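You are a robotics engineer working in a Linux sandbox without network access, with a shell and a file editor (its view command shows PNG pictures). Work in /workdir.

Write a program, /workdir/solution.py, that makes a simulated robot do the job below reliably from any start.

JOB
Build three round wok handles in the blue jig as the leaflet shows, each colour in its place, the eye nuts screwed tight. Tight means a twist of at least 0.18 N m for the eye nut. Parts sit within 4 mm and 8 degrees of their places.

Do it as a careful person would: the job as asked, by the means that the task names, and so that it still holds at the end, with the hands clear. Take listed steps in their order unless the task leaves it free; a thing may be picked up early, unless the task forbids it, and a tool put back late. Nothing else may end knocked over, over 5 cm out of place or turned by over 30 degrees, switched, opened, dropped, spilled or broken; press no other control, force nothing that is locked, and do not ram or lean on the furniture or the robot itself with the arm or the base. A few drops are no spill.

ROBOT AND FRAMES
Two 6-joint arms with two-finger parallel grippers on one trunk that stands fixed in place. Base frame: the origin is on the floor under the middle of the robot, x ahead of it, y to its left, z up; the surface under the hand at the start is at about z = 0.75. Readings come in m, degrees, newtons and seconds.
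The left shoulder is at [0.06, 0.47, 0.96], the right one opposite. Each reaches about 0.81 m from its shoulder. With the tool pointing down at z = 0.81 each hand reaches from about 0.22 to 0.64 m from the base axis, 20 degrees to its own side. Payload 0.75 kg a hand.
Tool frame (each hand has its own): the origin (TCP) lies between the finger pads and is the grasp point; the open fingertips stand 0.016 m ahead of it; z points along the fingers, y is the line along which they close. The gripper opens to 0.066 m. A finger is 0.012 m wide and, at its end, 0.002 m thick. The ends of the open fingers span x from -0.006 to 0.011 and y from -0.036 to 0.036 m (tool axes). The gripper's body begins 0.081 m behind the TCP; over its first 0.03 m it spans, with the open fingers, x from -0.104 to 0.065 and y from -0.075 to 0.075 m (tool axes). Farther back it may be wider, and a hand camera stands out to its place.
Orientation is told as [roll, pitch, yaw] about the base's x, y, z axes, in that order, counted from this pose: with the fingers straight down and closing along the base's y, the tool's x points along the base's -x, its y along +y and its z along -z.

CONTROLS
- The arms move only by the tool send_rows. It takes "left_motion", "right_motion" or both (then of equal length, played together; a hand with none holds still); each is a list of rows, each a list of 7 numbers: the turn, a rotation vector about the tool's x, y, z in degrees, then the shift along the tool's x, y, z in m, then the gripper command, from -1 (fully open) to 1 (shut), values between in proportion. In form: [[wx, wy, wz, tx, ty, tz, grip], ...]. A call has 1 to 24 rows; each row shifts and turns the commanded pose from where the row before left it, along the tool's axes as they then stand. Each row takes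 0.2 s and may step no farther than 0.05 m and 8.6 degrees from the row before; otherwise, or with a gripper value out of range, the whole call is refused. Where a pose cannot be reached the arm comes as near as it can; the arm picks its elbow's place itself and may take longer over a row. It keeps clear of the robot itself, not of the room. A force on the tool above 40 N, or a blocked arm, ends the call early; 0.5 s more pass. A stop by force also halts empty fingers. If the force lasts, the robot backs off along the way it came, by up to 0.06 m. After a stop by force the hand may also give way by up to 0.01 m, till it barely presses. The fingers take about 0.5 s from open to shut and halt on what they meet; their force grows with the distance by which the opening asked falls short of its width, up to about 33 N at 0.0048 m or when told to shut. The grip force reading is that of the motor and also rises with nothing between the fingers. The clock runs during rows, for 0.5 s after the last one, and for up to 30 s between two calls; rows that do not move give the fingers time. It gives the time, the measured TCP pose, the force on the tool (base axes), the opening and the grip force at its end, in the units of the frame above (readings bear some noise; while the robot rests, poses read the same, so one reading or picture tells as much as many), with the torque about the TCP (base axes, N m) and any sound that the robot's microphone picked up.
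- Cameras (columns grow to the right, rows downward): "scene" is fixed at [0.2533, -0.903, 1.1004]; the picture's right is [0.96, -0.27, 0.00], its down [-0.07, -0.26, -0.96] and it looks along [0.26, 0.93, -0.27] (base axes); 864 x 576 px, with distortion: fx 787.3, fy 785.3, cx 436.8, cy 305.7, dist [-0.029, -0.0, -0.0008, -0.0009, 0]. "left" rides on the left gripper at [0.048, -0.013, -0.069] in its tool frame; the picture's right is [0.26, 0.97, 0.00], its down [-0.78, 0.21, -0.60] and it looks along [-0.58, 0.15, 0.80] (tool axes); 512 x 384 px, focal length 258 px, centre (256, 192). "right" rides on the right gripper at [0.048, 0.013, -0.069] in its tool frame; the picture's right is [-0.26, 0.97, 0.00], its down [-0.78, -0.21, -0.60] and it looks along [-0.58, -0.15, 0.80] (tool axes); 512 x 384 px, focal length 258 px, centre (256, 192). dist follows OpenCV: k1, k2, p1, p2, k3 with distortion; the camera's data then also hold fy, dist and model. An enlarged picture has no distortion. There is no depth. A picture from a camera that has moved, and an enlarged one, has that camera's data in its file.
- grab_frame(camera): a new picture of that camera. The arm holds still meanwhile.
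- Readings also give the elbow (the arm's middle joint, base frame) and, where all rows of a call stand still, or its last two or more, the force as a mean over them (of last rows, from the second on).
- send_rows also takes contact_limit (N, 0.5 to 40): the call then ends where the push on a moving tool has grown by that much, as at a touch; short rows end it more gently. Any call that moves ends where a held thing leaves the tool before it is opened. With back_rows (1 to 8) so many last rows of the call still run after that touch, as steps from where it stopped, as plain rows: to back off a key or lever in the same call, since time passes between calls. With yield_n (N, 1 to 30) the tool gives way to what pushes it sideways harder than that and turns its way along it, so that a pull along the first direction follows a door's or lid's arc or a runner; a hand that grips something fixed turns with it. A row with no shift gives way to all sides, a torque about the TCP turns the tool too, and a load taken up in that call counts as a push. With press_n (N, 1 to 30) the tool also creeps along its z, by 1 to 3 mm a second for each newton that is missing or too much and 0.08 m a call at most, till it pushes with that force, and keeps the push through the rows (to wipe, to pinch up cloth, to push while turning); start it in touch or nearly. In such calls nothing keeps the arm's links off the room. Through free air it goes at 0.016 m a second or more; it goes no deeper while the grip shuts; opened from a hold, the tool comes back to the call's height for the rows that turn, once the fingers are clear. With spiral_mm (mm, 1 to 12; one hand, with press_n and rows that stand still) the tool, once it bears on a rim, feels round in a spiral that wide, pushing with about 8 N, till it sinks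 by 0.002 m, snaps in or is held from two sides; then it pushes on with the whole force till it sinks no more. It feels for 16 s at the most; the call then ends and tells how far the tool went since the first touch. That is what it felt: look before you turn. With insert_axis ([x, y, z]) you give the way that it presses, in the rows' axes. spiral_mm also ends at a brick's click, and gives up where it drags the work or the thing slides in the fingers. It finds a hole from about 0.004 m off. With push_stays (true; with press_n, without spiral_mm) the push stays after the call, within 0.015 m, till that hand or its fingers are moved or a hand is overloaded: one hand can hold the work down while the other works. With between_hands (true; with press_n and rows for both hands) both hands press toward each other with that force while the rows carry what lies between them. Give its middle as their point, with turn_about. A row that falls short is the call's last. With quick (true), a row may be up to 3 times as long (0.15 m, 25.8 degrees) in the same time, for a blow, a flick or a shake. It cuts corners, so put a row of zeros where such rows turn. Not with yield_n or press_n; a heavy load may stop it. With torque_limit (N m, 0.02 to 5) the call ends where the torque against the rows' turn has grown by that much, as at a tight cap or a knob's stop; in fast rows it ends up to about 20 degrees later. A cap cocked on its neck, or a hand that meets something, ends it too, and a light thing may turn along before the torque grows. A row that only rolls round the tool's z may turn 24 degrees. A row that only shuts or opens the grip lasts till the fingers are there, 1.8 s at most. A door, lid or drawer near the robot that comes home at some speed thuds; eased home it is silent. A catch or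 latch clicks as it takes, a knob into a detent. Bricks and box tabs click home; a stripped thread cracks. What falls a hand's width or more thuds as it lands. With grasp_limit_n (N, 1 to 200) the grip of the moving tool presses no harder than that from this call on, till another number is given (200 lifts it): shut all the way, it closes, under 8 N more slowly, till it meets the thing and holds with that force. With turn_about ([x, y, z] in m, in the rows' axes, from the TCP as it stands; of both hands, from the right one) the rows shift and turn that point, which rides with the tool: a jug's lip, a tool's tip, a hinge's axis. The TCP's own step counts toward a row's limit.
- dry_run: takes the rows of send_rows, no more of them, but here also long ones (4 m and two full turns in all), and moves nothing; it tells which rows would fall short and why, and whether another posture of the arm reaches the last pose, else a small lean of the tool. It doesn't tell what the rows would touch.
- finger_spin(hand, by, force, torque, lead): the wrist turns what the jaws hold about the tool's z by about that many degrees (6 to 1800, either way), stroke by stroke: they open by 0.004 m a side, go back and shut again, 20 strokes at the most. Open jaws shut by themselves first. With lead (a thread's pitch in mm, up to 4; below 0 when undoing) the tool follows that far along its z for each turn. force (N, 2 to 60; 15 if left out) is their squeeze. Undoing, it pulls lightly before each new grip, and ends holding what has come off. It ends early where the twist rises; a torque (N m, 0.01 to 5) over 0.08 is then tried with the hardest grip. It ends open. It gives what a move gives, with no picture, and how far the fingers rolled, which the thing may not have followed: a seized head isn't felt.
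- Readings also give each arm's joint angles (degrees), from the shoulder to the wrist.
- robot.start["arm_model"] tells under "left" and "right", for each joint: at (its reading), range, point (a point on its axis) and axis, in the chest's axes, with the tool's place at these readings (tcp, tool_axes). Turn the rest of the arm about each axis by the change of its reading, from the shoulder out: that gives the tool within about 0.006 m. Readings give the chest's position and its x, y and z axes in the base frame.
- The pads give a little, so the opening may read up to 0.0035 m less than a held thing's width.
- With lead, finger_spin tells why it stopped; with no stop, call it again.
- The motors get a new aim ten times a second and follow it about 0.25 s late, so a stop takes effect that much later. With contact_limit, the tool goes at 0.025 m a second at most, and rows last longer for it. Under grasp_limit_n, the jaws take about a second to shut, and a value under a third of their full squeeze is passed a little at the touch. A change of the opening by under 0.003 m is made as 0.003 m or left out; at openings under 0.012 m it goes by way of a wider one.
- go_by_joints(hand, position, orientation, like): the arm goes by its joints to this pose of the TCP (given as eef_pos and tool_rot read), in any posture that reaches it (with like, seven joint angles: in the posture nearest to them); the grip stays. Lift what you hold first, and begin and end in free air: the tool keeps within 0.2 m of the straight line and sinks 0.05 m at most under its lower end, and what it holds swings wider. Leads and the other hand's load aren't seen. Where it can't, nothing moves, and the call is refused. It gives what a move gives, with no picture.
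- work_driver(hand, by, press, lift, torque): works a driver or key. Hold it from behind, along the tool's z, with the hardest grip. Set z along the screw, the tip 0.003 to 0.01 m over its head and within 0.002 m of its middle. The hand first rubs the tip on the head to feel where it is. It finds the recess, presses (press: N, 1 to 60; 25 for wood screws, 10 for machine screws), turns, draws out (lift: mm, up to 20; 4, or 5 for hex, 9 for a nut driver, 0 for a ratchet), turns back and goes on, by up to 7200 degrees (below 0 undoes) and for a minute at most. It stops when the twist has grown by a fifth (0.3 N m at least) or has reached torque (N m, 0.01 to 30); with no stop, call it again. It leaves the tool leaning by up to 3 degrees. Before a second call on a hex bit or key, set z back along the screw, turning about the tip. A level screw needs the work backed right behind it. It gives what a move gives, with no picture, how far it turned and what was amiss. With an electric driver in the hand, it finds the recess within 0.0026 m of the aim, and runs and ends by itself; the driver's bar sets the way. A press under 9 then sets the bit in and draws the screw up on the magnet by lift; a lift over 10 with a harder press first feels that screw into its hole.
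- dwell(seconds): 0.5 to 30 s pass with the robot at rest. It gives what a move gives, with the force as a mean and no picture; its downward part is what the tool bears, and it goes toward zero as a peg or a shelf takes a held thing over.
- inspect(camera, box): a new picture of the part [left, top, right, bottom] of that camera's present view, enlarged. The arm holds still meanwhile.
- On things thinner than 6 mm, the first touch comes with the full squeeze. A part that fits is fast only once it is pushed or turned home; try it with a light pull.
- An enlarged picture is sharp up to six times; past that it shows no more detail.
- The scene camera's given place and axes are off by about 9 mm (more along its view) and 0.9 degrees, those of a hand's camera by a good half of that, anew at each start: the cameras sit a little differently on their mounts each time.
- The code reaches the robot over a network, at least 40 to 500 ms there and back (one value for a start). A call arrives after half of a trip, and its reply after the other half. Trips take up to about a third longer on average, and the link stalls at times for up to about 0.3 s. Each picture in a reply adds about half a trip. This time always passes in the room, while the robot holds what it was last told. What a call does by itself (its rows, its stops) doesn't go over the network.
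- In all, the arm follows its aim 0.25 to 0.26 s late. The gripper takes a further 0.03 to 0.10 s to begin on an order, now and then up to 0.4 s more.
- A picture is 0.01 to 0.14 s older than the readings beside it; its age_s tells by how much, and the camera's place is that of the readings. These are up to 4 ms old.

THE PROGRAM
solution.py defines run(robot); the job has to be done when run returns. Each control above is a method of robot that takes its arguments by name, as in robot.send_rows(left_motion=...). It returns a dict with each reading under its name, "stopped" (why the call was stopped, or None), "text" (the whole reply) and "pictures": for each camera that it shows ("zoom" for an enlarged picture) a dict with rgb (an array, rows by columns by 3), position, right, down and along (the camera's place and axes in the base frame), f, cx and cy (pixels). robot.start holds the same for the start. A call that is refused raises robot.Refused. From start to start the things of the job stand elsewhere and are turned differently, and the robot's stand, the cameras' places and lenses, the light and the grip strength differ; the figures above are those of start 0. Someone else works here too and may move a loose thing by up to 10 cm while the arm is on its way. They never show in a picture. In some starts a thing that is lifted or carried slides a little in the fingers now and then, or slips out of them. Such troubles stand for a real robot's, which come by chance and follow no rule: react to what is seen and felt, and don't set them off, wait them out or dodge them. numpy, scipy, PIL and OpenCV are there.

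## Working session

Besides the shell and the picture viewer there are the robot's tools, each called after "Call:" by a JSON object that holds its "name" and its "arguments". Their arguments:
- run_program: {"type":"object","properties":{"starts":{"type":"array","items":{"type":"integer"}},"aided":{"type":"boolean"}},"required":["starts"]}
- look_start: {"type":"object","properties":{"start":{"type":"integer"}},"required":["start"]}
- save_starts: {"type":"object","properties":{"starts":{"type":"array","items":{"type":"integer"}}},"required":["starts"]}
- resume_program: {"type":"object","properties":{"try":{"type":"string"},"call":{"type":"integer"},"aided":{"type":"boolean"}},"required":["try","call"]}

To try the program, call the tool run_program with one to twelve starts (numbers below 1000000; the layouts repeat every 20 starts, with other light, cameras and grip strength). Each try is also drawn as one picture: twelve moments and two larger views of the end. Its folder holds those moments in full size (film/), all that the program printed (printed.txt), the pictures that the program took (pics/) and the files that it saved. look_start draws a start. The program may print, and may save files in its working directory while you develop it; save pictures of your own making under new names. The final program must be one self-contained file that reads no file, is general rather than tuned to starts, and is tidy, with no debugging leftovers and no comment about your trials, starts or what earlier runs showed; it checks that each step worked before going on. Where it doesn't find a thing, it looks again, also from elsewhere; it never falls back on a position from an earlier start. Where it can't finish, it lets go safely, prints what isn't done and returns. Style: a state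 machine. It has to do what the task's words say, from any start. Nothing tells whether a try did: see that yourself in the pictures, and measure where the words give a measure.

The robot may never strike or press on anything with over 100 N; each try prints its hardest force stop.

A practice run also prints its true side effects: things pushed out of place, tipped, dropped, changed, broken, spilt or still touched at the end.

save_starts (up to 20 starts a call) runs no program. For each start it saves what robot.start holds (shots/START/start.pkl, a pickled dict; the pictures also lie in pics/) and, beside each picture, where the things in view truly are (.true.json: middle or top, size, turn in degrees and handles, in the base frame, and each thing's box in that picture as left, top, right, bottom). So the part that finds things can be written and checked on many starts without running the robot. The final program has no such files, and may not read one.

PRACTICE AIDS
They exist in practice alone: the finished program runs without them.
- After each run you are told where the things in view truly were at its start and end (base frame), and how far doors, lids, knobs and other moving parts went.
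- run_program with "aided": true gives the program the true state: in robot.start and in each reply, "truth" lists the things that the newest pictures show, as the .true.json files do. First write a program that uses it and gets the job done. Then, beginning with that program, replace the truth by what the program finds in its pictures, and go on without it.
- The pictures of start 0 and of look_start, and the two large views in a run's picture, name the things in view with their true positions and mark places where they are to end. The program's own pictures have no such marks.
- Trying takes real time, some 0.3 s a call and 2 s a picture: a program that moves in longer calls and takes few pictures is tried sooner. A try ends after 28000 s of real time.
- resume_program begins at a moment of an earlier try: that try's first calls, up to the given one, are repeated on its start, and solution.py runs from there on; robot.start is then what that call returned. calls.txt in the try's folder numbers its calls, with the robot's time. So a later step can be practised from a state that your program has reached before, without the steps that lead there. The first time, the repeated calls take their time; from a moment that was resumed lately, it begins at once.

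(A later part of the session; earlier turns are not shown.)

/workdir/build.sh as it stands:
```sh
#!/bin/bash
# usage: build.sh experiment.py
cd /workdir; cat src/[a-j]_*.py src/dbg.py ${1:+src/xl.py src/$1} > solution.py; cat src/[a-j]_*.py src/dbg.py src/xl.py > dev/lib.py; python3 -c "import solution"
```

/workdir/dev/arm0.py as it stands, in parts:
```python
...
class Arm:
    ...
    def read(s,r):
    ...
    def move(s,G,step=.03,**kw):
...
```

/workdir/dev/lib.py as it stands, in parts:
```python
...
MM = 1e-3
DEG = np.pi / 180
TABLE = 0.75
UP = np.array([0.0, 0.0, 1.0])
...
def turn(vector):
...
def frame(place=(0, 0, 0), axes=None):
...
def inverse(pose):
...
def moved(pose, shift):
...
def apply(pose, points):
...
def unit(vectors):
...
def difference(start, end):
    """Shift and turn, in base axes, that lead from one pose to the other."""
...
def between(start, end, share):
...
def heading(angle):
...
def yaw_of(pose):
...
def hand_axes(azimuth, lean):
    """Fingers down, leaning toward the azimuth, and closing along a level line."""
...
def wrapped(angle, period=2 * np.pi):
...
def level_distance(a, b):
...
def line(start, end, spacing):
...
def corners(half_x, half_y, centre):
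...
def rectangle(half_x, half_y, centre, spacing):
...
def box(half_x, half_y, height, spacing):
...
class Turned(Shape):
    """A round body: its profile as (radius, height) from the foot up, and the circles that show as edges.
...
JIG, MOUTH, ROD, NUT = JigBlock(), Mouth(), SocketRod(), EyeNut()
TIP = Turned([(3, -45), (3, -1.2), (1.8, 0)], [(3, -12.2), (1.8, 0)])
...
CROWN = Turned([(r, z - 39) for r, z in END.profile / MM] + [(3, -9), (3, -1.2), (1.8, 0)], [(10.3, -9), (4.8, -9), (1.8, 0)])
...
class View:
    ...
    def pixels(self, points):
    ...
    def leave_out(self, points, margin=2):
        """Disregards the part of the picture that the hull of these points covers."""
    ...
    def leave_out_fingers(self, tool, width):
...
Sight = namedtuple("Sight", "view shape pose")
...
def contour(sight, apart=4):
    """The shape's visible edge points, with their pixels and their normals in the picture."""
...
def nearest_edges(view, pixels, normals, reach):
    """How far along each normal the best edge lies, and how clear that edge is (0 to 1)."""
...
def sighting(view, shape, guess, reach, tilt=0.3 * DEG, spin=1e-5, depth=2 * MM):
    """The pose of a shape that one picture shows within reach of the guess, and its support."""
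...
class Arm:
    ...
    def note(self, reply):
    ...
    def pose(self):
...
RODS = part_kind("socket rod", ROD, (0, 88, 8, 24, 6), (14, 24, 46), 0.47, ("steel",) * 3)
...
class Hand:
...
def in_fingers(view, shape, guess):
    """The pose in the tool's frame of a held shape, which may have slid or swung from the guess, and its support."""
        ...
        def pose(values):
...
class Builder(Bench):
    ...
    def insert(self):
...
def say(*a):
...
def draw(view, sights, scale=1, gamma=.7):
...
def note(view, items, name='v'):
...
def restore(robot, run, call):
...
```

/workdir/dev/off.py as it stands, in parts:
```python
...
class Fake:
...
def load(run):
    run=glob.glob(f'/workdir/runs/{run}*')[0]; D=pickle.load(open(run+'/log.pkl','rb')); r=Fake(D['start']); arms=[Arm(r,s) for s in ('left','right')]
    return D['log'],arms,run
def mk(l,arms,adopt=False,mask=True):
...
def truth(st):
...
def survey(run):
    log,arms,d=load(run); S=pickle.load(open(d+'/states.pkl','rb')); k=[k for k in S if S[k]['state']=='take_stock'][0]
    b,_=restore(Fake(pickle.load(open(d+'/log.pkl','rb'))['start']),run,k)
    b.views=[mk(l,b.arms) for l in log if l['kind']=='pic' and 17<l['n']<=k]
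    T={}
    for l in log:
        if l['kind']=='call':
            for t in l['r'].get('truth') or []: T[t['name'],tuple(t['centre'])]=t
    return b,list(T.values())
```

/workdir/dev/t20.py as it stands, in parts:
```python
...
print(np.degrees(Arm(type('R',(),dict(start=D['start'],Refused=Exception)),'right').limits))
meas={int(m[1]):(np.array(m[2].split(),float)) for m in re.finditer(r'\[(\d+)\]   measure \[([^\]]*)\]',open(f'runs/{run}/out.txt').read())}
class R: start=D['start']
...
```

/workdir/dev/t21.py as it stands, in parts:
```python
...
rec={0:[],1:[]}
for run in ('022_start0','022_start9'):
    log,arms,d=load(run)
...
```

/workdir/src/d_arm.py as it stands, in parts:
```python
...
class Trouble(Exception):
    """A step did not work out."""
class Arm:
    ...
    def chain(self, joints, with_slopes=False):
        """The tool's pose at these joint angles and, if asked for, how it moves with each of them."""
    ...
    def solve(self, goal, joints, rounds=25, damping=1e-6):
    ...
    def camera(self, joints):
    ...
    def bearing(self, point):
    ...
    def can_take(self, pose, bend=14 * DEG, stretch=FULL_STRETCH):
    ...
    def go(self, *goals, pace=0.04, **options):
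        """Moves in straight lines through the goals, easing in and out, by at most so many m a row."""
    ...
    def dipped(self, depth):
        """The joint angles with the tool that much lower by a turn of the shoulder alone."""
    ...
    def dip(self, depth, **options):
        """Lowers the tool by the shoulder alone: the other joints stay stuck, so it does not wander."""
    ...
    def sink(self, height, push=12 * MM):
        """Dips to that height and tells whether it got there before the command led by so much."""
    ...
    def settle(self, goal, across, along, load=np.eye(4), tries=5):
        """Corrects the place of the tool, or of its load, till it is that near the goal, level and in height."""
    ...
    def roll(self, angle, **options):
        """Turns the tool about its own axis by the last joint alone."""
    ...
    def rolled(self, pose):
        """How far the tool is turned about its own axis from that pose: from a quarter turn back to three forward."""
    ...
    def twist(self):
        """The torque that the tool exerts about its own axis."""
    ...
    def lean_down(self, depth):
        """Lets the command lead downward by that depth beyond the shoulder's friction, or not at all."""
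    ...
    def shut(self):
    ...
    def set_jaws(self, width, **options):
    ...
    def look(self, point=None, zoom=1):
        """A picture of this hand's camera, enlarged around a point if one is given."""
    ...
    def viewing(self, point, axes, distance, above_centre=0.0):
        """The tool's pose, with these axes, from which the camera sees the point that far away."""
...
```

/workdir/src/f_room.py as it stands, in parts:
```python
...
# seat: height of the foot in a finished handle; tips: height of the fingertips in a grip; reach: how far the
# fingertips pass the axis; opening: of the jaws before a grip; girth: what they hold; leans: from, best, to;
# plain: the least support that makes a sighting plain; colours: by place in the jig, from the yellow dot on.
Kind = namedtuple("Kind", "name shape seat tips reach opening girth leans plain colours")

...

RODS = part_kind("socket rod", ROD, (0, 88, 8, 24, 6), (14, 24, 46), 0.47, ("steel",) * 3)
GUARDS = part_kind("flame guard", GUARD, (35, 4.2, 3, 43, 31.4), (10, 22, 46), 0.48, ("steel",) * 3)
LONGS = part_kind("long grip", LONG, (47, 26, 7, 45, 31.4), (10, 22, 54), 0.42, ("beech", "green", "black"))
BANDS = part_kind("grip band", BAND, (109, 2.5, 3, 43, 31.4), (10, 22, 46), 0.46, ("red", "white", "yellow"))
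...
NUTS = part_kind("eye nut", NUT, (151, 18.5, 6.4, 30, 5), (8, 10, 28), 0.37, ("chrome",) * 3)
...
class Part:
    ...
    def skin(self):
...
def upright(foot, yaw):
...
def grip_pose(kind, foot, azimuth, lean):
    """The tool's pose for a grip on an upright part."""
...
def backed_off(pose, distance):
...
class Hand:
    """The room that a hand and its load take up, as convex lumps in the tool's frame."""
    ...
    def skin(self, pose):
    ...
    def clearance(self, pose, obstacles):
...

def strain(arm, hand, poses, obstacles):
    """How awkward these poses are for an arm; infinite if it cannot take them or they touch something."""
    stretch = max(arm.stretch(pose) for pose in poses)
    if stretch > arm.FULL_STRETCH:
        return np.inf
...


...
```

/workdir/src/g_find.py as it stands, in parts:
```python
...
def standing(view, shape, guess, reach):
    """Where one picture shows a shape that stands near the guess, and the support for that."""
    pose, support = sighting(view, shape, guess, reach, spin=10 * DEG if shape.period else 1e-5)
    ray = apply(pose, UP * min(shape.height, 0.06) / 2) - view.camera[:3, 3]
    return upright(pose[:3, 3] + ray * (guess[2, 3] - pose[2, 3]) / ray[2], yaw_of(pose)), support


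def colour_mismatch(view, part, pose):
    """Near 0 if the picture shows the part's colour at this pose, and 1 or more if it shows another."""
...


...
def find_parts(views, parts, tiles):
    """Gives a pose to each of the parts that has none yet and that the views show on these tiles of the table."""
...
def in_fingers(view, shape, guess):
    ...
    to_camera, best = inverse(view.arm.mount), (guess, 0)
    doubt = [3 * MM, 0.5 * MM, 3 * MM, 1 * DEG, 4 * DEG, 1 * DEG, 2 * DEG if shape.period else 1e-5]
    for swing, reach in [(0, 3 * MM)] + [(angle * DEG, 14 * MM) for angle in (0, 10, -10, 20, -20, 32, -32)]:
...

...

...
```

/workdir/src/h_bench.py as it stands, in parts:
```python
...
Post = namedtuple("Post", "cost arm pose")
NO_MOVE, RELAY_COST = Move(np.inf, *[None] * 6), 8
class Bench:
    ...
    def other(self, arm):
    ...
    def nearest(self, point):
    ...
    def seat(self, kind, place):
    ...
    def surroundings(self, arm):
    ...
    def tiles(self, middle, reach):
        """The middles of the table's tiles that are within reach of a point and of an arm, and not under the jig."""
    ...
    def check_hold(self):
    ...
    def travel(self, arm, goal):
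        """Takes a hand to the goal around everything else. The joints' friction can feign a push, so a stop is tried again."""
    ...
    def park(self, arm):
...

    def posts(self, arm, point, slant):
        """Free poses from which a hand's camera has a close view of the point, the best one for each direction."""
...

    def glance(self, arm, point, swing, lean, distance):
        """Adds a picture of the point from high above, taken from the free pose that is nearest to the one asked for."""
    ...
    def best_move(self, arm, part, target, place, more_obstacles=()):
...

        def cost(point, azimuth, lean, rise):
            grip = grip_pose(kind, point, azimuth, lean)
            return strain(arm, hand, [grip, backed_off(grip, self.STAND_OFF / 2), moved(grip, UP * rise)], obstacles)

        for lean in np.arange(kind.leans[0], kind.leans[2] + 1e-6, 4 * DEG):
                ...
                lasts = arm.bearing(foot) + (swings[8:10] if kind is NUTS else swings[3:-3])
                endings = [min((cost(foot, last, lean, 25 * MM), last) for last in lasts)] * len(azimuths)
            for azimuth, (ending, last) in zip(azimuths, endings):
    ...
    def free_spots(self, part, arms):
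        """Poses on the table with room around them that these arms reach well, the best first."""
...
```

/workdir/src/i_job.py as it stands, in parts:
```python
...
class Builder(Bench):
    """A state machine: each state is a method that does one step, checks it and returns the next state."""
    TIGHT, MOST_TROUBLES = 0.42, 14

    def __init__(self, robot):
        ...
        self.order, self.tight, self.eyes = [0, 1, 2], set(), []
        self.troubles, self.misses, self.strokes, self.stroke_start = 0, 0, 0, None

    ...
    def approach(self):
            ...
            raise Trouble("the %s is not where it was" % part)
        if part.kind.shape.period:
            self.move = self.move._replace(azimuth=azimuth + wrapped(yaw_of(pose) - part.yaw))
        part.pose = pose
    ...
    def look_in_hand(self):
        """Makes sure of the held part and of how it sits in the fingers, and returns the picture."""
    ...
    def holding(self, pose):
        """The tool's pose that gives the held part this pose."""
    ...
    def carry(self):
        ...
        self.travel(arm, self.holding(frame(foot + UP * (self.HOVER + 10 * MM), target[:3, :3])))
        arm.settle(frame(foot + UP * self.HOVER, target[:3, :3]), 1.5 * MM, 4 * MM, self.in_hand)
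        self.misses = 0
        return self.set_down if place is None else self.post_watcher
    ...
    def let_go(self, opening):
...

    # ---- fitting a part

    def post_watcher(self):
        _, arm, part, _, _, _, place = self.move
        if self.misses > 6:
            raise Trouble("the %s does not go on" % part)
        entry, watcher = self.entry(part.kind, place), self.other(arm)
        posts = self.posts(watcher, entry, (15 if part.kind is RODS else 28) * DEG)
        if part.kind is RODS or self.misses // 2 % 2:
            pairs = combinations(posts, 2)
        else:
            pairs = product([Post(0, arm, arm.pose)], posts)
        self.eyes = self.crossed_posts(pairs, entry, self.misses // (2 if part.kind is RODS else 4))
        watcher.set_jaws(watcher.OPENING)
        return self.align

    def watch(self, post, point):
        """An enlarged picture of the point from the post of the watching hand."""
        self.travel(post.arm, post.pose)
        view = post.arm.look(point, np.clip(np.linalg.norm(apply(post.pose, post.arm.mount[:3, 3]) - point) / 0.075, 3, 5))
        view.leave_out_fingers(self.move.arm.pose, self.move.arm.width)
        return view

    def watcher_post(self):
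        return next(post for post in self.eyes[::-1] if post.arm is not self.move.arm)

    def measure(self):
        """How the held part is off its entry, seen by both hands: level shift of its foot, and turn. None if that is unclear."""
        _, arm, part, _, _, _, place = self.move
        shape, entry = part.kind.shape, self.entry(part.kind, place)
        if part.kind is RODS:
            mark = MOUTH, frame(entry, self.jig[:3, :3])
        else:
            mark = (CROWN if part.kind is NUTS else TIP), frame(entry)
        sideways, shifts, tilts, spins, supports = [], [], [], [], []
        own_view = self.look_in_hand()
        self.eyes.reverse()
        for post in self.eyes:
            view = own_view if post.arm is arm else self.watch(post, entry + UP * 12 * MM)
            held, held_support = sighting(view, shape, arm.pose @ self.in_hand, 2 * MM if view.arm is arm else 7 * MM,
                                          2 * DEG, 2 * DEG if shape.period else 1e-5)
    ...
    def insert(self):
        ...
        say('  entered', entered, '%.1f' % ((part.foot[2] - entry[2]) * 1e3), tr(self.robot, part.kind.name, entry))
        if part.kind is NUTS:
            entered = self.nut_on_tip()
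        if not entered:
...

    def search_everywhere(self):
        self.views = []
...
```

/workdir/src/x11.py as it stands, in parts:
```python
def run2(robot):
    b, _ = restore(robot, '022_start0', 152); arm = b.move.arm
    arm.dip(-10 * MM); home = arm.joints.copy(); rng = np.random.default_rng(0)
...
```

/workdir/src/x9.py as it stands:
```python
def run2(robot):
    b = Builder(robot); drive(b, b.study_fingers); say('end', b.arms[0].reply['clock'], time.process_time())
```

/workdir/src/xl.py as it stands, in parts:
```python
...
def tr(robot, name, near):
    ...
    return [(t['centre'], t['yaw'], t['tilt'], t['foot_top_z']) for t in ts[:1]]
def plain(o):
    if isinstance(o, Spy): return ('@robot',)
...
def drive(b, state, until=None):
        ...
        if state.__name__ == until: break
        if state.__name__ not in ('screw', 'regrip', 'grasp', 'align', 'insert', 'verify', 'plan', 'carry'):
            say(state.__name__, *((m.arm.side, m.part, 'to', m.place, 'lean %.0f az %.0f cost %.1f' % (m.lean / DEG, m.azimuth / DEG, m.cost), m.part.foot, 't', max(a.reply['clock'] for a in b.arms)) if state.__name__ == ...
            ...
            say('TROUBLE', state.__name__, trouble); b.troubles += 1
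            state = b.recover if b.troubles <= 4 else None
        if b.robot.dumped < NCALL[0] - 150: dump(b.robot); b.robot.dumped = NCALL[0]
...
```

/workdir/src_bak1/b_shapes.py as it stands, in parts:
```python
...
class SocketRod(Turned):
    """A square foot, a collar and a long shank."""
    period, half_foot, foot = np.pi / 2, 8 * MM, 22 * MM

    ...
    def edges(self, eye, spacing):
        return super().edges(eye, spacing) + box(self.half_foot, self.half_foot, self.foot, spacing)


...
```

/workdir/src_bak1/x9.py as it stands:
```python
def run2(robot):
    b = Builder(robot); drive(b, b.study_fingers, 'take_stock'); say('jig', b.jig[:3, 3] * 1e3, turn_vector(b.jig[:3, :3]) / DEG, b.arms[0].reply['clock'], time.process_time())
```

```bash
cd /workdir; cat runs/023*/out.txt
```

```text
[163] follow 0 mean -0.07 rms [0.15 0.03 0.06 0.26 0.1  0.32] [-0.25 -0.17  0.02 -0.11 -0.05 -0.28  0.07 -0.12  0.07  0.12]
[173] follow 2 mean -0.13 rms [0.02 0.02 0.21 0.11 0.15 0.23] [-0.23 -0.15 -0.16 -0.09 -0.34  0.02 -0.36  0.03  0.2  -0.16]
[183] follow 3 mean -0.07 rms [0.01 0.01 0.06 0.19 0.04 0.05] [-0.11 -0.12  0.26 -0.28  0.18 -0.22 -0.11 -0.1  -0.31  0.07]
[193] follow 4 mean -0.02 rms [0.01 0.01 0.03 0.18 0.2  0.09] [-0.08 -0.05  0.21 -0.27  0.23 -0.18 -0.05  0.03 -0.32  0.31]
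[203] plain1 0 mean -0.07 rms [0.17 0.02 0.03 0.15 0.09 0.3 ] [ 0.15 -0.19  0.22 -0.21  0.02 -0.16 -0.2  -0.16  0.04 -0.22]
[213] plain1 2 mean -0.12 rms [0.02 0.01 0.19 0.03 0.24 0.04] [-0.1  -0.16 -0.39 -0.03 -0.27  0.02 -0.26  0.11 -0.15  0.01]
[223] plain1 3 mean 0.04 rms [0.02 0.03 0.04 0.35 0.1  0.15] [-0.22  0.39 -0.13 -0.28  0.61  0.24 -0.07 -0.41  0.5  -0.23]
[233] plain1 4 mean -0.09 rms [0.02 0.02 0.04 0.22 0.32 0.09] [-0.01 -0.39  0.09 -0.53  0.55 -0.2   0.12 -0.11 -0.48  0.04]
[243] plain3 0 mean -0.16 rms [0.19 0.02 0.02 0.06 0.03 0.14] [-0.24 -0.01 -0.25 -0.12 -0.2  -0.06 -0.27 -0.09 -0.15 -0.24]
[253] plain3 2 mean -0.16 rms [0.02 0.02 0.27 0.1  0.13 0.05] [-0.27 -0.02 -0.17 -0.25 -0.11 -0.41 -0.16 -0.23  0.4  -0.39]
[263] plain3 3 mean -0.03 rms [0.03 0.02 0.04 0.26 0.1  0.09] [-0.24  0.42 -0.12  0.03 -0.23 -0.22  0.21 -0.38 -0.11  0.37]
[273] plain3 4 mean -0.09 rms [0.03 0.01 0.12 0.14 0.33 0.08] [-0.44 -0.15  0.64 -0.15 -0.14 -0.26  0.24 -0.13 -0.54  0.07]
```

```bash
cd /workdir; python3 - <<'EOF'
import sys; sys.path.insert(0,'dev')
from off import *
print({(round(t['yaw']),t['centre'][0]) for st in range(20) for t in truth(st) if 'rod' in t['name']})
EOF
cat > dev/t22.py <<'EOF'
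import sys; sys.path.insert(0,'dev')
from off import *
import re,time
class Foot(SocketRod):
    def edges(self, eye, spacing):
        return box(self.half_foot, self.half_foot, self.foot, spacing)[:4]+box(self.half_foot, self.half_foot, self.foot, spacing)[8:]
FOOT=Foot()
def cases():
  for run in ('022_start0','022_start9'):
    log,arms,d=load(run); S=pickle.load(open(d+'/states.pkl','rb')); start=pickle.load(open(d+'/log.pkl','rb'))['start']
    out=open(d+'/out.txt').read(); pics=[l for l in log if l['kind']=='pic']; calls={e['n']:e for e in log if e['kind']=='call'}
    for m in list(re.finditer(r'\[(\d+)\]   measure',out))[::3]:
        n=int(m[1]); k=max(k for k in S if k<n-2); b,_=restore(Fake(start),run,k)
        if b.move.part.kind is not RODS: continue
        arm=b.move.arm; arm.note(calls[n-1]['r']); ps=[p for p in pics if p['n']<=n][-3:]
        t=[t for p in ps for t in calls[p['n']]['r']['truth'] if 'rod' in t['name'] and t['centre'][2]>.85][-1]
        own=mk(ps[0],b.arms); inh=in_fingers(own,ROD,b.in_hand)[0]
        vs=[mk(p,b.arms) for p in ps[1:]]
        for v in vs: v.leave_out_fingers(arm.pose,arm.width)
        yield run,n,b,arm.pose@inh,vs,t
ims=[]
for run,n,b,guess,vs,t in cases():
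    t0=time.time(); spins=np.arange(-45,45,1.5)*DEG; sc=[]
    poses=[sighting(v,ROD,guess,7*MM,2*DEG,2*DEG)[0] for v in vs]
    def sup(v,P,s):
        pts,px,nm=contour(Sight(v,FOOT,inverse(v.camera)@P@frame(axes=turn(UP*(s-yaw_of(P))))))
        off,cl=nearest_edges(v,px,nm,2); return np.mean(cl*np.exp(-.5*(off/1.5)**2))
    sc=np.array([[sup(v,P,s) for s in spins] for v,P in zip(vs,poses)]); s=spins[sc.sum(0).argmax()]
    fits=[sighting(v,ROD,P@frame(axes=turn(UP*(s-yaw_of(P)))),2*MM,2*DEG,2*DEG) for v,P in zip(vs,poses)]
    print(run[4:],n,'true %.0f'%(t['yaw']+90+yaw_of(b.jig)/DEG),'local',np.array([yaw_of(P) for P in poses])/DEG,'scan',spins[sc.argmax(1)]/DEG,'%.1f'%(s/DEG),'fit',np.array([yaw_of(f[0]) for f in fits])/DEG,np.array([f[1] for f in fits]),'%.1fs'%(time.time()-t0))
    if n in(170,202,232,107,117,191,186,251,245) or len(ims)<2: ims+=[draw(v,[Sight(v,ROD,inverse(v.camera)@f[0])]) for v,f in zip(vs,fits)]
for i,im in enumerate(ims[:6]): cv2.imwrite(f'v/t{i}.png',im)
EOF
python3 dev/t22.py
```

```text
{(-90, 0.623)}
start0 97 true 2 local [1.17 1.89] scan [1.5 1.5] 1.5 fit [2.25 2.15] [0.66 0.64] 0.4s
start0 127 true 1 local [ 0.85 -0.33] scan [1.5 1.5] 1.5 fit [1.3  2.24] [0.65 0.71] 0.4s
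start0 170 true -6 local [0.22 1.06] scan [  0. -15.] 0.0 fit [-0.44 -3.32] [0.6  0.47] 0.4s
start0 192 true -10 local [-5.64 -3.35] scan [-12.  -3.] -6.0 fit [-7.51 -4.52] [0.53 0.6 ] 0.4s
start0 222 true -8 local [0.37 1.8 ] scan [-10.5  19.5] -1.5 fit [-3.44 -2.51] [0.52 0.59] 0.4s
start0 252 true -10 local [-2.56 -0.33] scan [ -3. -15.] -3.0 fit [-3.64 -6.76] [0.6 0.5] 0.4s
start0 279 true -7 local [2.26 2.85] scan [-39.   -1.5] -7.5 fit [-7.55 -6.06] [0.57 0.58] 0.4s
start0 308 true -9 local [-2.55  0.04] scan [ -3.  -10.5] -10.5 fit [-8.74 -9.77] [0.52 0.56] 0.4s
start0 338 true -9 local [-0.7   2.14] scan [ -3.  -13.5] -9.0 fit [-7.83 -9.29] [0.55 0.59] 0.4s
start0 367 true -9 local [0.77 0.56] scan [  0.  -13.5] -1.5 fit [-0.63 -3.21] [0.6  0.44] 0.4s
start0 393 true -8 local [-0.06  0.72] scan [-13.5   1.5] -7.5 fit [-8.9  -6.88] [0.57 0.54] 0.4s
start0 421 true -7 local [ 1.01 -0.24] scan [  1.5 -15. ] 0.0 fit [ 0.39 -1.72] [0.6  0.43] 0.4s
start0 468 true 3 local [2.67 0.47] scan [4.5 0. ] 3.0 fit [3.62 3.  ] [0.59 0.46] 0.4s
start0 498 true 3 local [0.58 2.94] scan [0.  4.5] 3.0 fit [2.93 3.97] [0.5 0.6] 0.4s
start0 549 true -1 local [ 0.03 -0.12] scan [0. 0.] 0.0 fit [-0.06 -0.34] [0.58 0.58] 0.4s
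start9 100 true 0 local [0.24 0.6 ] scan [0. 0.] 0.0 fit [0.44 0.62] [0.67 0.67] 0.4s
start9 130 true 0 local [ 0.06 -0.19] scan [0. 0.] 0.0 fit [ 0.03 -0.38] [0.67 0.67] 0.4s
start9 178 true -4 local [-0.52  0.07] scan [0. 0.] 0.0 fit [-0.3   0.39] [0.55 0.68] 0.4s
start9 207 true -1 local [ 2.04 -0.62] scan [ 1.5 -1.5] 1.5 fit [ 2.13 -0.55] [0.67 0.59] 0.4s
start9 259 true 2 local [-1.35 -1.14] scan [-1.5  7.5] -1.5 fit [-1.22 -0.68] [0.55 0.5 ] 0.4s
start9 289 true 3 local [-1.32  0.42] scan [-1.5  1.5] 0.0 fit [-0.01  1.5 ] [0.54 0.62] 0.4s
start9 334 true -3 local [-1.32 -1.59] scan [0. 6.] -1.5 fit [-1.33 -1.43] [0.62 0.55] 0.4s
```

```bash
cd /workdir; cat >> dev/t22.py <<'EOF'
EOF
python3 - <<'EOF'
import re
s=open('/workdir/dev/t22.py').read(); s=s[:s.index('ims=[]')]
open('/workdir/dev/t22b.py','w').write(s)
EOF
cat > dev/t23.py <<'EOF'
exec(open('/workdir/dev/t22b.py').read())
ims=[]
for run,n,b,guess,vs,t in cases():
    if (run[-1],n) not in (('0',97),('0',308),('9',178),('9',259)): continue
    s=(t['yaw']+90)*DEG+yaw_of(b.jig)
    for v in vs:
        P,sup=sighting(v,ROD,guess@frame(axes=turn(UP*(s-yaw_of(guess)))),7*MM,2*DEG,1e-5)
        im=draw(v,[Sight(v,ROD,inverse(v.camera)@P)],2); c=(v.pixels(apply(P,UP*.016))*2).astype(int)
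        im=cv2.getRectSubPix(im,(300,400),tuple(map(float,c))); cv2.imwrite('v/t%d.png'%len(ims),im); ims.append(im); print(v.rgb.shape,v.focal)
EOF
python3 dev/t23.py; python3 mont.py v/a.png 4 300 v/t[0-7].png
```

```text
(384, 512, 3) 805.4
(384, 512, 3) 1080.0
(384, 512, 3) 946.8
(384, 512, 3) 1080.9
(384, 512, 3) 952.3
(384, 512, 3) 947.7
(384, 512, 3) 804.8
(384, 512, 3) 1080.0
```

View /workdir/v/a.png

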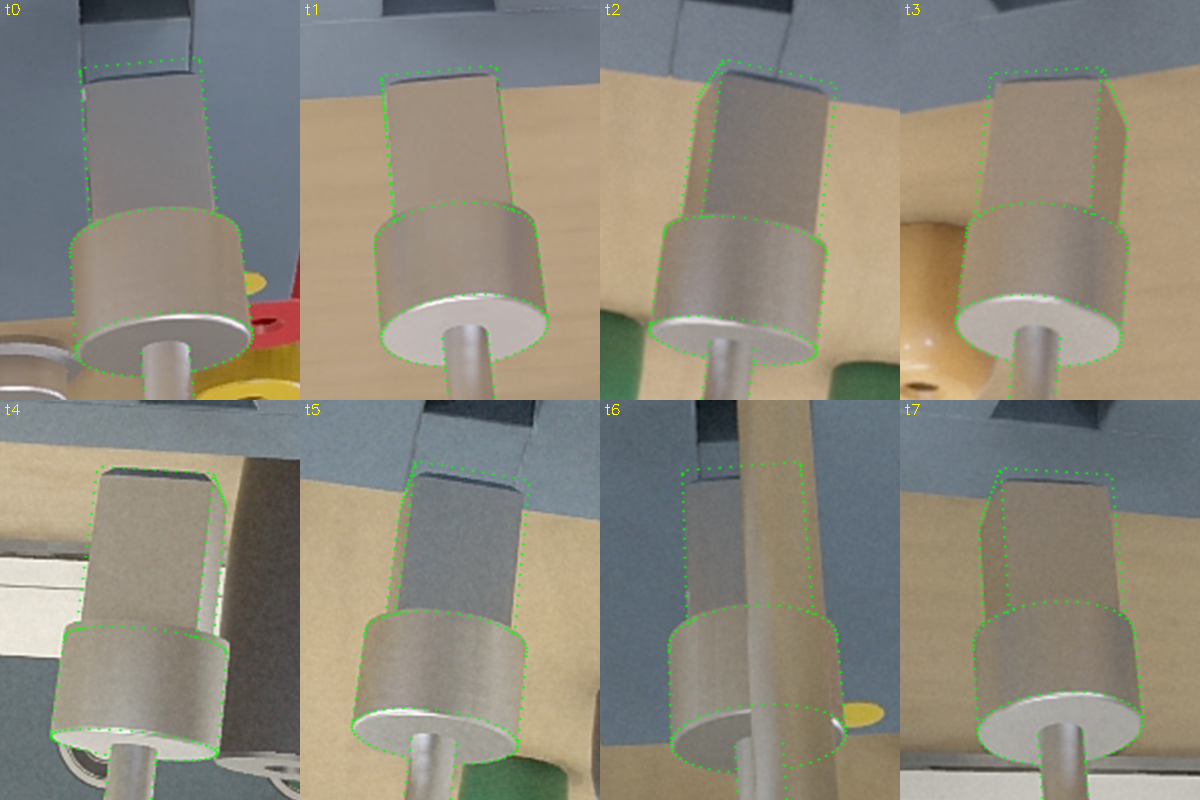

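```bash
cd /workdir; cat > dev/t24.py <<'EOF'
exec(open('/workdir/dev/t22b.py').read())
class R2(SocketRod):
    def __init__(s,h,z,c): super().__init__(); s.half_foot=h*MM; s.z=z*MM; s.c=c*MM
    def edges(s, eye, spacing):
        return Turned.edges(s,eye, spacing) + rectangle(s.half_foot,s.half_foot,UP*s.z,spacing)+[line(p+UP*s.z,p+UP*s.foot,spacing) for p in corners(s.half_foot,s.half_foot,0)]
C=list(cases())[::2]
def score(sh):
    out=[]
    for run,n,b,guess,vs,t in C:
        s=(t['yaw']+90)*DEG+yaw_of(b.jig)
        for v in vs: out.append(sighting(v,sh,guess@frame(axes=turn(UP*(s-yaw_of(guess)))),7*MM,2*DEG,.5*DEG)[1])
    return np.mean(out)
for h in (7.3,7.5,7.7,7.9): print(h,['%.3f'%score(R2(h,z,0)) for z in (1,1.5,2,2.5)])
EOF
python3 dev/t24.py
```

```text
7.3 ['0.609', '0.606', '0.611', '0.577']
7.5 ['0.659', '0.655', '0.668', '0.637']
7.7 ['0.684', '0.676', '0.691', '0.653']
7.9 ['0.647', '0.645', '0.655', '0.619']
```

```bash
cd /workdir; python3 - <<'EOF'
p='src/b_shapes.py'; s=open(p).read()
s=s.replace("period, half_foot, foot = np.pi / 2, 8 * MM, 22 * MM","period, half_foot, chamfer, foot = np.pi / 2, 7.67 * MM, 2 * MM, 22 * MM")
s=s.replace("""        return super().edges(eye, spacing) + box(self.half_foot, self.half_foot, self.foot, spacing)
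""","""        foot = box(self.half_foot, self.half_foot, self.foot - self.chamfer, spacing)
        return super().edges(eye, spacing) + [(points + UP * self.chamfer, tangents) for points, tangents in foot]
""")
open(p,'w').write(s)
EOF
./build.sh x9.py
cat > dev/t25.py <<'EOF'
exec(open('/workdir/dev/t22b.py').read())
E=[]
for run,n,b,guess,vs,t in cases():
    t0=time.time(); true=t['yaw']+90+yaw_of(b.jig)/DEG
    F=[[sighting(v,ROD,guess@frame(axes=turn(UP*(s*DEG-yaw_of(guess)))),7*MM,2*DEG,1.5*DEG) for v in vs] for s in (0,5,-5,11,-11)]
    def sc(f): return f[0][1]+f[1][1]-0.01*abs(yaw_of(f[0][0])-yaw_of(f[1][0]))/DEG
    f=max(F,key=sc); E.append(np.mean([yaw_of(p) for p,_ in f])/DEG-true)
    print(run[4:],n,'true %.0f'%true,'local',np.array([yaw_of(p) for p,_ in F[0]])/DEG,'best',np.array([yaw_of(p) for p,_ in f])/DEG,np.array([sc(f) for f in F]),'%.1fs'%(time.time()-t0))
print(np.std(E),np.abs(E).max())
EOF
python3 dev/t25.py
```

```text
start0 97 true 2 local [-0.34  0.29] best [-0.34  0.29] [1.3  1.3  1.17 1.21 1.01] 0.5s
start0 127 true 1 local [-0.13  0.22] best [-0.13  0.22] [1.44 1.35 1.31 1.26 1.1 ] 0.4s
start0 170 true -6 local [-3.03 -2.61] best [-5.02 -5.08] [1.26 1.01 1.41 1.02 1.14] 0.4s
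start0 192 true -10 local [-1.47 -1.3 ] best [-6.86 -7.01] [1.   0.99 1.37 1.   1.31] 0.4s
start0 222 true -8 local [-2.15 -1.55] best [-6.55 -6.32] [1.08 1.04 1.42 1.03 1.31] 0.4s
start0 252 true -10 local [-1.25 -1.5 ] best [-7.16 -6.99] [1.05 1.01 1.36 1.   1.29] 0.5s
start0 279 true -7 local [-1.63 -0.33] best [-6.21 -5.7 ] [1.1  1.05 1.42 1.12 1.32] 0.5s
start0 308 true -9 local [-1.71 -0.74] best [-9.65 -9.7 ] [1.05 0.98 1.39 1.05 1.41] 0.4s
start0 338 true -9 local [-0.93 -0.59] best [-9.63 -9.5 ] [1.06 1.06 1.41 1.09 1.43] 0.4s
start0 367 true -9 local [-1.49 -1.23] best [-6.41 -6.61] [1.08 0.96 1.38 0.97 1.31] 0.4s
start0 393 true -8 local [-2.08 -1.48] best [-5.85 -6.06] [1.16 0.95 1.42 0.97 1.29] 0.5s
start0 421 true -7 local [-1.8  -2.04] best [-5.97 -5.79] [1.17 0.98 1.43 1.   1.22] 0.4s
start0 468 true 3 local [ 1.79 -0.07] best [3.7  4.93] [1.15 1.17 0.97 0.95 0.88] 0.5s
start0 498 true 3 local [0.34 1.95] best [4.73 4.07] [1.22 1.27 0.99 0.94 0.94] 0.4s
start0 549 true -1 local [-0.42 -0.57] best [-0.42 -0.57] [1.47 1.22 1.36 0.94 1.07] 0.4s
start9 100 true 0 local [-0.13 -0.4 ] best [-0.13 -0.4 ] [1.42 1.33 1.33 1.16 1.04] 0.4s
start9 130 true 0 local [-0.48  0.22] best [-0.48  0.22] [1.4  1.34 1.33 1.1  1.12] 0.4s
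start9 178 true -4 local [-0.29 -2.67] best [-3.87 -4.12] [1.39 1.14 1.44 1.16 1.03] 0.4s
start9 207 true -1 local [-1.06 -0.53] best [-1.06 -0.53] [1.44 1.21 1.36 1.12 1.07] 0.4s
start9 259 true 2 local [0.93 1.26] best [0.93 1.26] [1.23 1.21 1.02 0.93 1.01] 0.4s
start9 289 true 3 local [0.77 0.39] best [0.77 0.39] [1.25 1.18 1.08 0.99 0.95] 0.4s
start9 334 true -3 local [-1.37 -1.27] best [-1.37 -1.27] [1.45 1.12 1.41 0.97 1.02] 0.4s
1.4472588190497404 2.876464645362846
```

```bash
cd /workdir; cp -r src src_bak2; python3 - <<'EOF'
p='src/g_find.py'; s=open(p).read()
s=s.replace("spin=10 * DEG if shape.period else 1e-5)\n    ray","spin=10 * DEG if shape is NUT else 1e-5)\n    ray")
s=s.replace("1 * DEG, 2 * DEG if shape.period else 1e-5]","1 * DEG, 2 * DEG if shape is NUT else 1e-5]")
s=s.replace('''def colour_mismatch(''','''def spun_sighting(view, shape, guess, reach, spins):
    """The best sighting of a shape that may be turned about its axis by about one of these angles; the first is the likeliest."""
    found = [sighting(view, shape, guess @ upright((0, 0, 0), spin * DEG), reach, 2 * DEG, 4 * DEG if shape.period else 1e-5)
             for spin in spins]
    return max(found, key=lambda entry: entry[1] + 0.03 * (entry is found[0]))


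def colour_mismatch(''')
open(p,'w').write(s)

p='src/f_room.py'; s=open(p).read()
s=s.replace('''def strain(''','''def descent(hand, pose, obstacles, wanted, step):
    """How much of the wanted way straight down is free for the hand."""
    depth = 0
    while depth + step < wanted and hand.clearance(moved(pose, -UP * (depth + step)), obstacles) > 9 * MM:
        depth += step
    return depth


def strain(''')
open(p,'w').write(s)

p='src/h_bench.py'; s=open(p).read()
a=s.index('    def posts(self'); b=s.index('    def glance(self')
s=s[:a]+'''    def posts(self, arm, point, slant, more_obstacles=()):
        """Free poses from which a hand's camera has a close view of the point, the best one for each direction."""
        hand, obstacles, posts = Hand(arm, arm.OPENING), np.vstack([self.surroundings(arm), *more_obstacles]), []
        screens = self.obstacles()
        screens = screens[(level_distance(screens, point) > 0.03) & (screens[:, 2] > point[2] + 3 * MM)] - point
        for swing in np.arange(-60, 61, 15) * DEG:
            ways = product(np.array([0, 7, 14]) * DEG, (0.24, 0.28, 0.32, 0.38))
            for cost, extra, distance in sorted((extra + 4 * distance, extra, distance) for extra, distance in ways):
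                pose = arm.viewing(point, hand_axes(arm.bearing(point) + swing, slant + extra), distance, -6 * DEG)
                if hand.clearance(pose, obstacles) > 25 * MM and arm.can_take(pose, stretch=arm.EASY_STRETCH):
                    ray = unit((pose @ arm.mount)[:3, 3] - point)
                    screened = (np.linalg.norm(np.cross(screens, ray), axis=1) < 14 * MM) & (screens @ ray > 0)
                    posts.append(Post(cost + 0.6 * abs(swing) + 3 * screened.any(), arm, pose))
                    break
        if len(posts) < 2:
            raise Trouble("the %s hand finds no place to look from" % arm.side)
        return sorted(posts, key=lambda post: post.cost)

    def crossed_posts(self, pairs, point, choice):
        """One of the best of these pairs of posts, by how handy they are and how squarely their views of the point cross."""
        def cost(pair):
            first, second = (unit((point - (post.pose @ post.arm.mount)[:3, 3]) * (1, 1, 0)) for post in pair)
            return pair[0].cost + pair[1].cost + 3 * (first @ second) ** 2

        best = sorted(pairs, key=cost)[:3]
        return list(best[choice % len(best)])

    def watch(self, post, point):
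        """An enlarged picture of the point from a post."""
        holder = self.other(post.arm)
        post.arm.set_jaws(post.arm.OPENING)
        self.travel(post.arm, post.pose)
        view = post.arm.look(point, np.clip(np.linalg.norm((post.pose @ post.arm.mount)[:3, 3] - point) / 0.075, 3, 5))
        view.leave_out_fingers(holder.pose, holder.width)
        return view

'''+s[b:]
s=s.replace('''        def cost(point, azimuth, lean, rise):
            grip = grip_pose(kind, point, azimuth, lean)
            return strain(arm, hand, [grip, backed_off(grip, self.STAND_OFF / 2), moved(grip, UP * rise)], obstacles)
''','''        def cost(point, azimuth, lean, rise, drop=0.0):
            grip = grip_pose(kind, point, azimuth, lean)
            total = strain(arm, hand, [grip, backed_off(grip, self.STAND_OFF / 2), moved(grip, UP * rise)], obstacles)
            return total + ((drop - descent(hand, grip, obstacles, drop, 15 * MM)) / 0.06) ** 2 if total < best.cost else total
''')
s=s.replace("min((cost(foot, last, lean, 25 * MM), last) for last in lasts)","min((cost(foot, last, lean, 25 * MM, foot[2] - target[2, 3]), last) for last in lasts)")
open(p,'w').write(s)

p='src/i_job.py'; s=open(p).read()
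a=s.index('    # ---- fitting a part'); b=s.index('    def search_everywhere')
s=s[:a]+'''    # ---- fitting a part

    def post_watcher(self):
        _, arm, part, _, _, target, place = self.move
        if self.misses > 7:
            raise Trouble("the %s does not go on" % part)
        entry, hand = self.entry(part.kind, place), Hand(arm, arm.OPENING)
        lowered = moved(arm.pose, UP * (target[2, 3] - part.foot[2]))
        sweep = [hand.skin(pose) for pose in (between(arm.pose, lowered, 0.5), lowered, backed_off(lowered, self.STAND_OFF))]
        posts = self.posts(self.other(arm), entry, (15 if part.kind is RODS else 28) * DEG, sweep)
        if part.kind is RODS or self.misses // 2 % 2:
            pairs = combinations(posts, 2)
        else:
            pairs = product([Post(0, arm, arm.pose)], posts)
        self.eyes = self.crossed_posts(pairs, entry, self.misses // (2 if part.kind is RODS else 4))
        self.looks = 0
        return self.align

    def measure(self):
        """The held part's pose, as two crossed views show it against its entry. None if that is unclear."""
        _, arm, part, _, _, _, place = self.move
        shape, entry = part.kind.shape, self.entry(part.kind, place)
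        if part.kind is RODS:
            mark, spins = (MOUTH, frame(entry, self.jig[:3, :3])), (0, 7, -7, 16, -16, 27, -27, 39, -39)
        else:
            mark, spins = (CROWN if part.kind is NUTS else TIP, frame(entry)), (0,)
        own_view = self.look_in_hand()
        guess, sideways, readings, supports = arm.pose @ self.in_hand, [], [], []
        self.eyes.reverse()
        for post in self.eyes:
            view = own_view if post.arm is arm else self.watch(post, entry + UP * 12 * MM)
            held, held_support = spun_sighting(view, shape, guess, 2 * MM if post.arm is arm else 7 * MM, spins)
            view.leave_out(apply(held, shape.skin))
            found, mark_support = sighting(view, *mark, 6 * MM, 1 * DEG, 1 * DEG)
            note(view, [(shape, held), (mark[0], found)])
            sideways.append(unit(np.cross(UP, entry - view.camera[:3, 3]))[:2])
            readings.append([sideways[-1] @ (held - found)[:2, 3], sideways[-1] @ (held - found)[:2, 2],
                             wrapped(yaw_of(held) - yaw_of(guess) - yaw_of(found) + yaw_of(mark[1]), np.pi / 2)])
            supports += [held_support, mark_support]
        shift, tilt, _ = np.linalg.solve(sideways, readings).T
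        spin = np.mean(readings, axis=0)[2] * (part.kind is RODS)
        say('  measure', shift * 1e3, 'bias', (shift + entry[:2] - guess[:2, 3]) * 1e3, 'tilt', tilt / DEG, (tilt - guess[:2, 2]) / DEG, 'spin', np.array(readings)[:, 2] / DEG, 'sup', np.array(supports), 'det %.2f' % np.linalg.det(sideways))
        if min(supports) > 0.25:
            return frame((*entry[:2] + shift, guess[2, 3]), turn((-tilt[1], tilt[0], 0)) @ turn(UP * (yaw_of(guess) + spin)))

    def align(self):
        """Measures the held part and brings it to where a dip of the shoulder lands it on its entry."""
        _, arm, part, _, _, _, place = self.move
        seen = self.measure()
        self.looks += 1
        if seen is None or self.looks > 5:
            self.misses += 2
            return self.post_watcher
        entry, load = self.entry(part.kind, place), inverse(arm.pose) @ seen
        self.bias = (arm.pose @ self.in_hand - seen)[:3, 3]
        yaw = yaw_of(seen) - wrapped(yaw_of(seen) - yaw_of(self.jig), np.pi / 2) * (part.kind is RODS)
        for attempt in range(12):
            now = arm.pose @ load
            gap = now[2, 3] - entry[2]
            landing = (arm.chain(arm.dipped(gap) + arm.offsets) @ load)[:3, 3]
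            askew = np.linalg.norm(difference(now, upright(entry, yaw))[3:])
            say('    miss', (landing - entry)[:2] * 1e3, 'gap %.1f askew %.1f' % (gap * 1e3, askew / DEG))
            if level_distance(landing, entry) < part.kind.leeway * (1 + attempt / 20) and askew < 2.2 * DEG and 2 * MM < gap < 22 * MM:
                step = abs(difference(seen, now))
                return self.insert if step[:3].max() < 8 * MM and step[3:].max() < 4 * DEG else self.align
            slant = (arm.chain(arm.dipped(self.HOVER) + arm.offsets) @ load - now)[:3, 3]
            arm.go(upright(entry - slant, yaw) @ inverse(load))
        return self.align

    def insert(self):
        _, arm, part, _, _, target, place = self.move
        entry = self.entry(part.kind, place)
        entered = arm.sink(self.holding(frame(entry, part.pose[:3, :3]))[2, 3] - 9 * MM)
        self.check_hold()
        say('  entered', entered, '%.1f' % ((part.foot[2] - entry[2]) * 1e3), tr(self.robot, part.kind.name, entry))
        if part.kind is NUTS:
            watcher = next(post for post in self.eyes[::-1] if post.arm is not arm)
            entered = 1.5 * MM < self.nut_depth(self.watch(watcher, entry), part.pose) < 6 * MM
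        if not entered:
            self.misses += 1
            arm.dip(part.foot[2] - entry[2] - self.HOVER)
            return self.post_watcher
        if part.kind is NUTS:
            return self.start_thread
        depth = descent(Hand(arm, part.kind.opening), arm.pose, self.obstacles(part), part.foot[2] - target[2, 3] - 2 * MM, 2 * MM)
        say('  deeper %.0f fall %.0f' % (depth * 1e3, (part.foot[2] - depth - target[2, 3]) * 1e3))
        if depth:
            arm.go(moved(arm.pose, -UP * depth), pace=0.008)
        part.pose, part.place = target, place
        self.let_go(part.kind.opening)
        return self.verify

    def verify(self):
        """Looks with the other hand whether the part has come down on its seat."""
        _, arm, part, _, _, target, place = self.move
        watcher = self.other(arm)
        for post in [Post(0, watcher, watcher.pose)] * (part.kind is not NUTS) + self.posts(watcher, part.middle, 28 * DEG)[:3]:
            view = self.watch(post, part.middle)
            if part.kind is NUTS:
                if self.nut_depth(view, part.pose) > 7.5 * MM:
                    self.tight.add(place)
                    return self.plan
                continue
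            pose, support = sighting(view, part.kind.shape, target, 6 * MM, 1 * DEG)
            note(view, [(part.kind.shape, pose)])
            say('  verify', (pose - target)[:3, 3] * 1e3, '%.2f' % support, tr(self.robot, part.kind.name, part.foot))
            if support > 0.4 and abs(pose - target)[2, 3] < 3.5 * MM:
                return self.plan
        raise Trouble("the %s is not seen on its seat" % part)

    # ---- screwing a nut down

    def nut_depth(self, view, guess):
        """How far a view from the side shows the nut to be down over the rod's tip; zero if it is not on it."""
        entry = self.entry(NUTS, self.move.place)
        nut, nut_support = spun_sighting(view, NUT, guess, 7 * MM, (0, 12, -12))
        view.leave_out(apply(nut, NUT.skin))
        crown, crown_support = sighting(view, CROWN, frame(entry), 6 * MM, 1 * DEG)
        note(view, [(NUT, nut), (CROWN, crown)])
        sight = unit(entry - view.camera[:3, 3])
        sideways = unit(np.cross(UP, sight))
        aside, depth = np.array([sideways, np.cross(sight, sideways) / np.hypot(*sight[:2])]) @ (crown - nut)[:3, 3]
        say('  on tip: aside %.1f sunk %.1f' % (aside * 1e3, depth * 1e3), '%.2f %.2f' % (nut_support, crown_support))
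        return depth * (abs(aside) < 2 * MM and min(nut_support, crown_support) > 0.3)

    def start_thread(self):
        """Turns the nut into the thread while it is still held and pressed down."""
        _, arm, part, _, _, _, place = self.move
        self.park(self.other(arm))
        self.strokes, self.stroke_start = 0, arm.pose
        if FIRST:
            arm.lean_down(3 * MM)
            arm.roll(FIRST * DEG)
        arm.lean_down(0)
        part.place, self.in_hand = place, None
        return self.screw

    def screw(self):
        """Drives the nut on to the end of a half turn. Its ring lies loose between the fingers, so that a leaning hand does not drag it."""
        arm = self.move.arm
        arm.set_jaws(self.SLOT)
        stopped = arm.roll(np.pi - arm.rolled(self.stroke_start), torque_limit=0.15)
        say('  stroke', self.strokes, '%.0f %.2f' % (arm.rolled(self.stroke_start) / DEG, arm.twist()), arm.width, (arm.pose[:3, 3] - self.bias - self.entry(NUTS, self.move.place)) * 1e3)
        self.strokes += 1
        if self.strokes > 30:
            raise Trouble("the eye nut does not get tight")
        return self.tighten if stopped or arm.twist() > 0.25 else self.wind_back

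    def wind_back(self):
        """Opens the jaws, turns back, and brings them round the nut's ring again."""
        _, arm, part, _, _, target, place = self.move
        arm.set_jaws(0.05)
        arm.roll(-arm.rolled(self.stroke_start))
        foot = self.entry(NUTS, place) + self.bias - UP * min(3.5 + self.strokes / 2, 9) * MM
        arm.settle(frame(foot + UP * (NUT.middle + NUT.ring - 1.5 * MM), self.stroke_start[:3, :3]), 2 * MM, 2.5 * MM)
        view = arm.look(foot + UP * 15 * MM, 2)
        pose, support = spun_sighting(view, NUT, upright(foot, yaw_of(arm.pose) + 10 * DEG), 5 * MM, range(0, 180, 20))
        note(view, [(NUT, pose)])
        phase = wrapped(yaw_of(arm.pose) - yaw_of(pose) - 60 * DEG, np.pi) + 60 * DEG
        say('  wound back: phase %.0f %.2f' % (phase / DEG, support), (pose[:3, 3] - foot) * 1e3)
        if support < 0.3:
            part.place = None
            raise Trouble("the eye nut is not on the rod")
        if phase > 20 * DEG:
            arm.roll(phase)
        return self.screw

    def tighten(self):
        """Grips the ring hard and turns it on in small steps till the twist is there."""
        _, arm, part, _, _, target, _ = self.move
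        arm.shut()
        for _ in range(10):
            if arm.rolled(self.stroke_start) > np.pi - 3 * DEG:
                return self.wind_back
            arm.roll(4 * DEG)
            say('    step', '%.0f %.2f' % (arm.rolled(self.stroke_start) / DEG, arm.twist()), arm.width, (arm.pose[:3, 3] - self.bias - self.entry(NUTS, self.move.place)) * 1e3)
            if arm.twist() > self.TIGHT:
                part.pose = upright(target[:3, 3], np.arctan2(-arm.pose[0, 1], arm.pose[1, 1]))
                self.let_go(0.05)
                return self.verify
        return self.screw

    # ---- troubles and the end

    def recover(self):
        _, arm, part, _, _, _, _ = self.move
        if self.jig is None:
            return self.study_fingers
        if part is None:
            return self.search_everywhere
        if self.in_hand is not None:
            return self.put_aside
        if part.kind is NUTS and part.place is not None:
            return self.wind_back
        arm.set_jaws(max(part.kind.opening, arm.width))
        return self.search_nearby

    def put_aside(self):
        """Chooses a free spot for the held part, so that it can be taken anew."""
        _, arm, part, _, _, _, _ = self.move
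        spot = self.free_spots(part, [arm])[0][:3, 3]
        yaw = part.yaw + arm.bearing(spot) - np.arctan2(-arm.pose[0, 1], arm.pose[1, 1])
        self.move = self.move._replace(target=upright(spot, yaw), place=None)
        self.park(self.other(arm))
        return self.carry

    def search_nearby(self):
        part, spot = self.move.part, np.r_[self.move.part.foot[:2], TABLE]
        part.pose, part.place, self.move, self.views = None, None, NO_MOVE, []
        for arm in (self.other(self.nearest(spot)), self.nearest(spot)):
            self.park(self.other(arm))
            for swing, ahead in ((-35, 0.05), (0, -0.06), (35, 0.05)):
                self.glance(arm, spot + heading(arm.bearing(spot)) * ahead, swing * DEG, -10 * DEG, 0.3)
        find_parts(self.views, self.parts, self.tiles(spot, 0.15))
        for v in self.views: note(v, [])
        say('  truth', tr(self.robot, part.kind.name, spot))
        return self.plan

'''+s[b:]
s=s.replace("TIGHT, MOST_TROUBLES = 0.42, 14","TIGHT, SLOT, MOST_TROUBLES = 0.42, 8.5 * MM, 14")
s=s.replace("self.troubles, self.misses, self.strokes, self.stroke_start = 0, 0, 0, None","self.troubles, self.misses, self.looks, self.strokes = 0, 0, 0, 0\n        self.stroke_start, self.bias = None, np.zeros(3)")
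s=s.replace("        if part.kind.shape.period:\n            self.move =","        if part.kind is NUTS:\n            self.move =")
s=s.replace("        arm.settle(frame(foot + UP * self.HOVER, target[:3, :3]), 1.5 * MM, 4 * MM, self.in_hand)\n","        arm.settle(frame(foot + UP * self.HOVER, target[:3, :3]), 3 * MM, 4 * MM, self.in_hand)\n")
open(p,'w').write(s)

p='src/f_room.py'; s=open(p).read()
s=s.replace('girth leans plain','girth leeway leans plain').replace("girth: what they hold; leans","girth: what they hold; leeway: of the aim\n# at the entry; leans")
for a,b in (("(0, 88, 8, 24, 6)","(0, 88, 8, 24, 6, 0.8)"),("43, 31.4)","43, 31.4, 1)"),("45, 31.4)","45, 31.4, 1)"),("30, 5)","30, 5, 0.8)")): s=s.replace(a,b)
open(p,'w').write(s)

p='src/xl.py'; s=open(p).read()
s=s.replace("('screw', 'regrip', 'grasp',","('screw', 'wind_back', 'grasp',")
s=s.replace("def plain(o):","FIRST = 0\ndef plain(o):")
s=s.replace("b.troubles <= 4","b.troubles <= 6")
open(p,'w').write(s)
EOF
cat > src/x9.py <<'EOF'
def run2(robot):
    global FIRST
    FIRST = 60 * (int(robot.start['pictures']['left']['rgb'].sum()) % 2); say('FIRST', FIRST)
    b = Builder(robot); drive(b, b.study_fingers); say('end', b.arms[0].reply['clock'], time.process_time())
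EOF
./build.sh x9.py; sed -n '/def set_jaws/,/^$/p' src/d_arm.py; cat dev/t19.py
```

```text
    def set_jaws(self, width, **options):
        grip, self.grip = self.grip, float(np.clip(1 - 2 * width / self.OPENING, -1, 1))
        if grip != self.grip:
            self.send([[0, 0, 0, 0, 0, 0, self.grip]] * 2, **options)

from off import *
lib.say=lambda *a:None
for st in sys.argv[1:]:
    b=from_truth2(Fake(pickle.load(open(f'/workdir/shots/{st}/start.pkl','rb'))),st); out=[]; t=time.time()
    for k in range(40):
        try:
            if b.plan()==b.finish: break
        except Trouble as e: out.append(str(e)+str([(p.foot,round(p.yaw/DEG)) for p in b.parts if p.place is None and p.kind.name in str(e)])); break
        m=b.move; out.append('%s:%s>%s l%.0f c%.0f'%(m.arm.side[0],m.part.kind.name.split()[1],m.place,m.lean/DEG,m.cost))
        m.part.pose,m.part.place=m.target,m.place
    print('start',st,len(out),' | '.join(o for o in out if not o.endswith(('c0','c1','c2','c3'))),'%.0fs'%(time.time()-t),flush=True)
```

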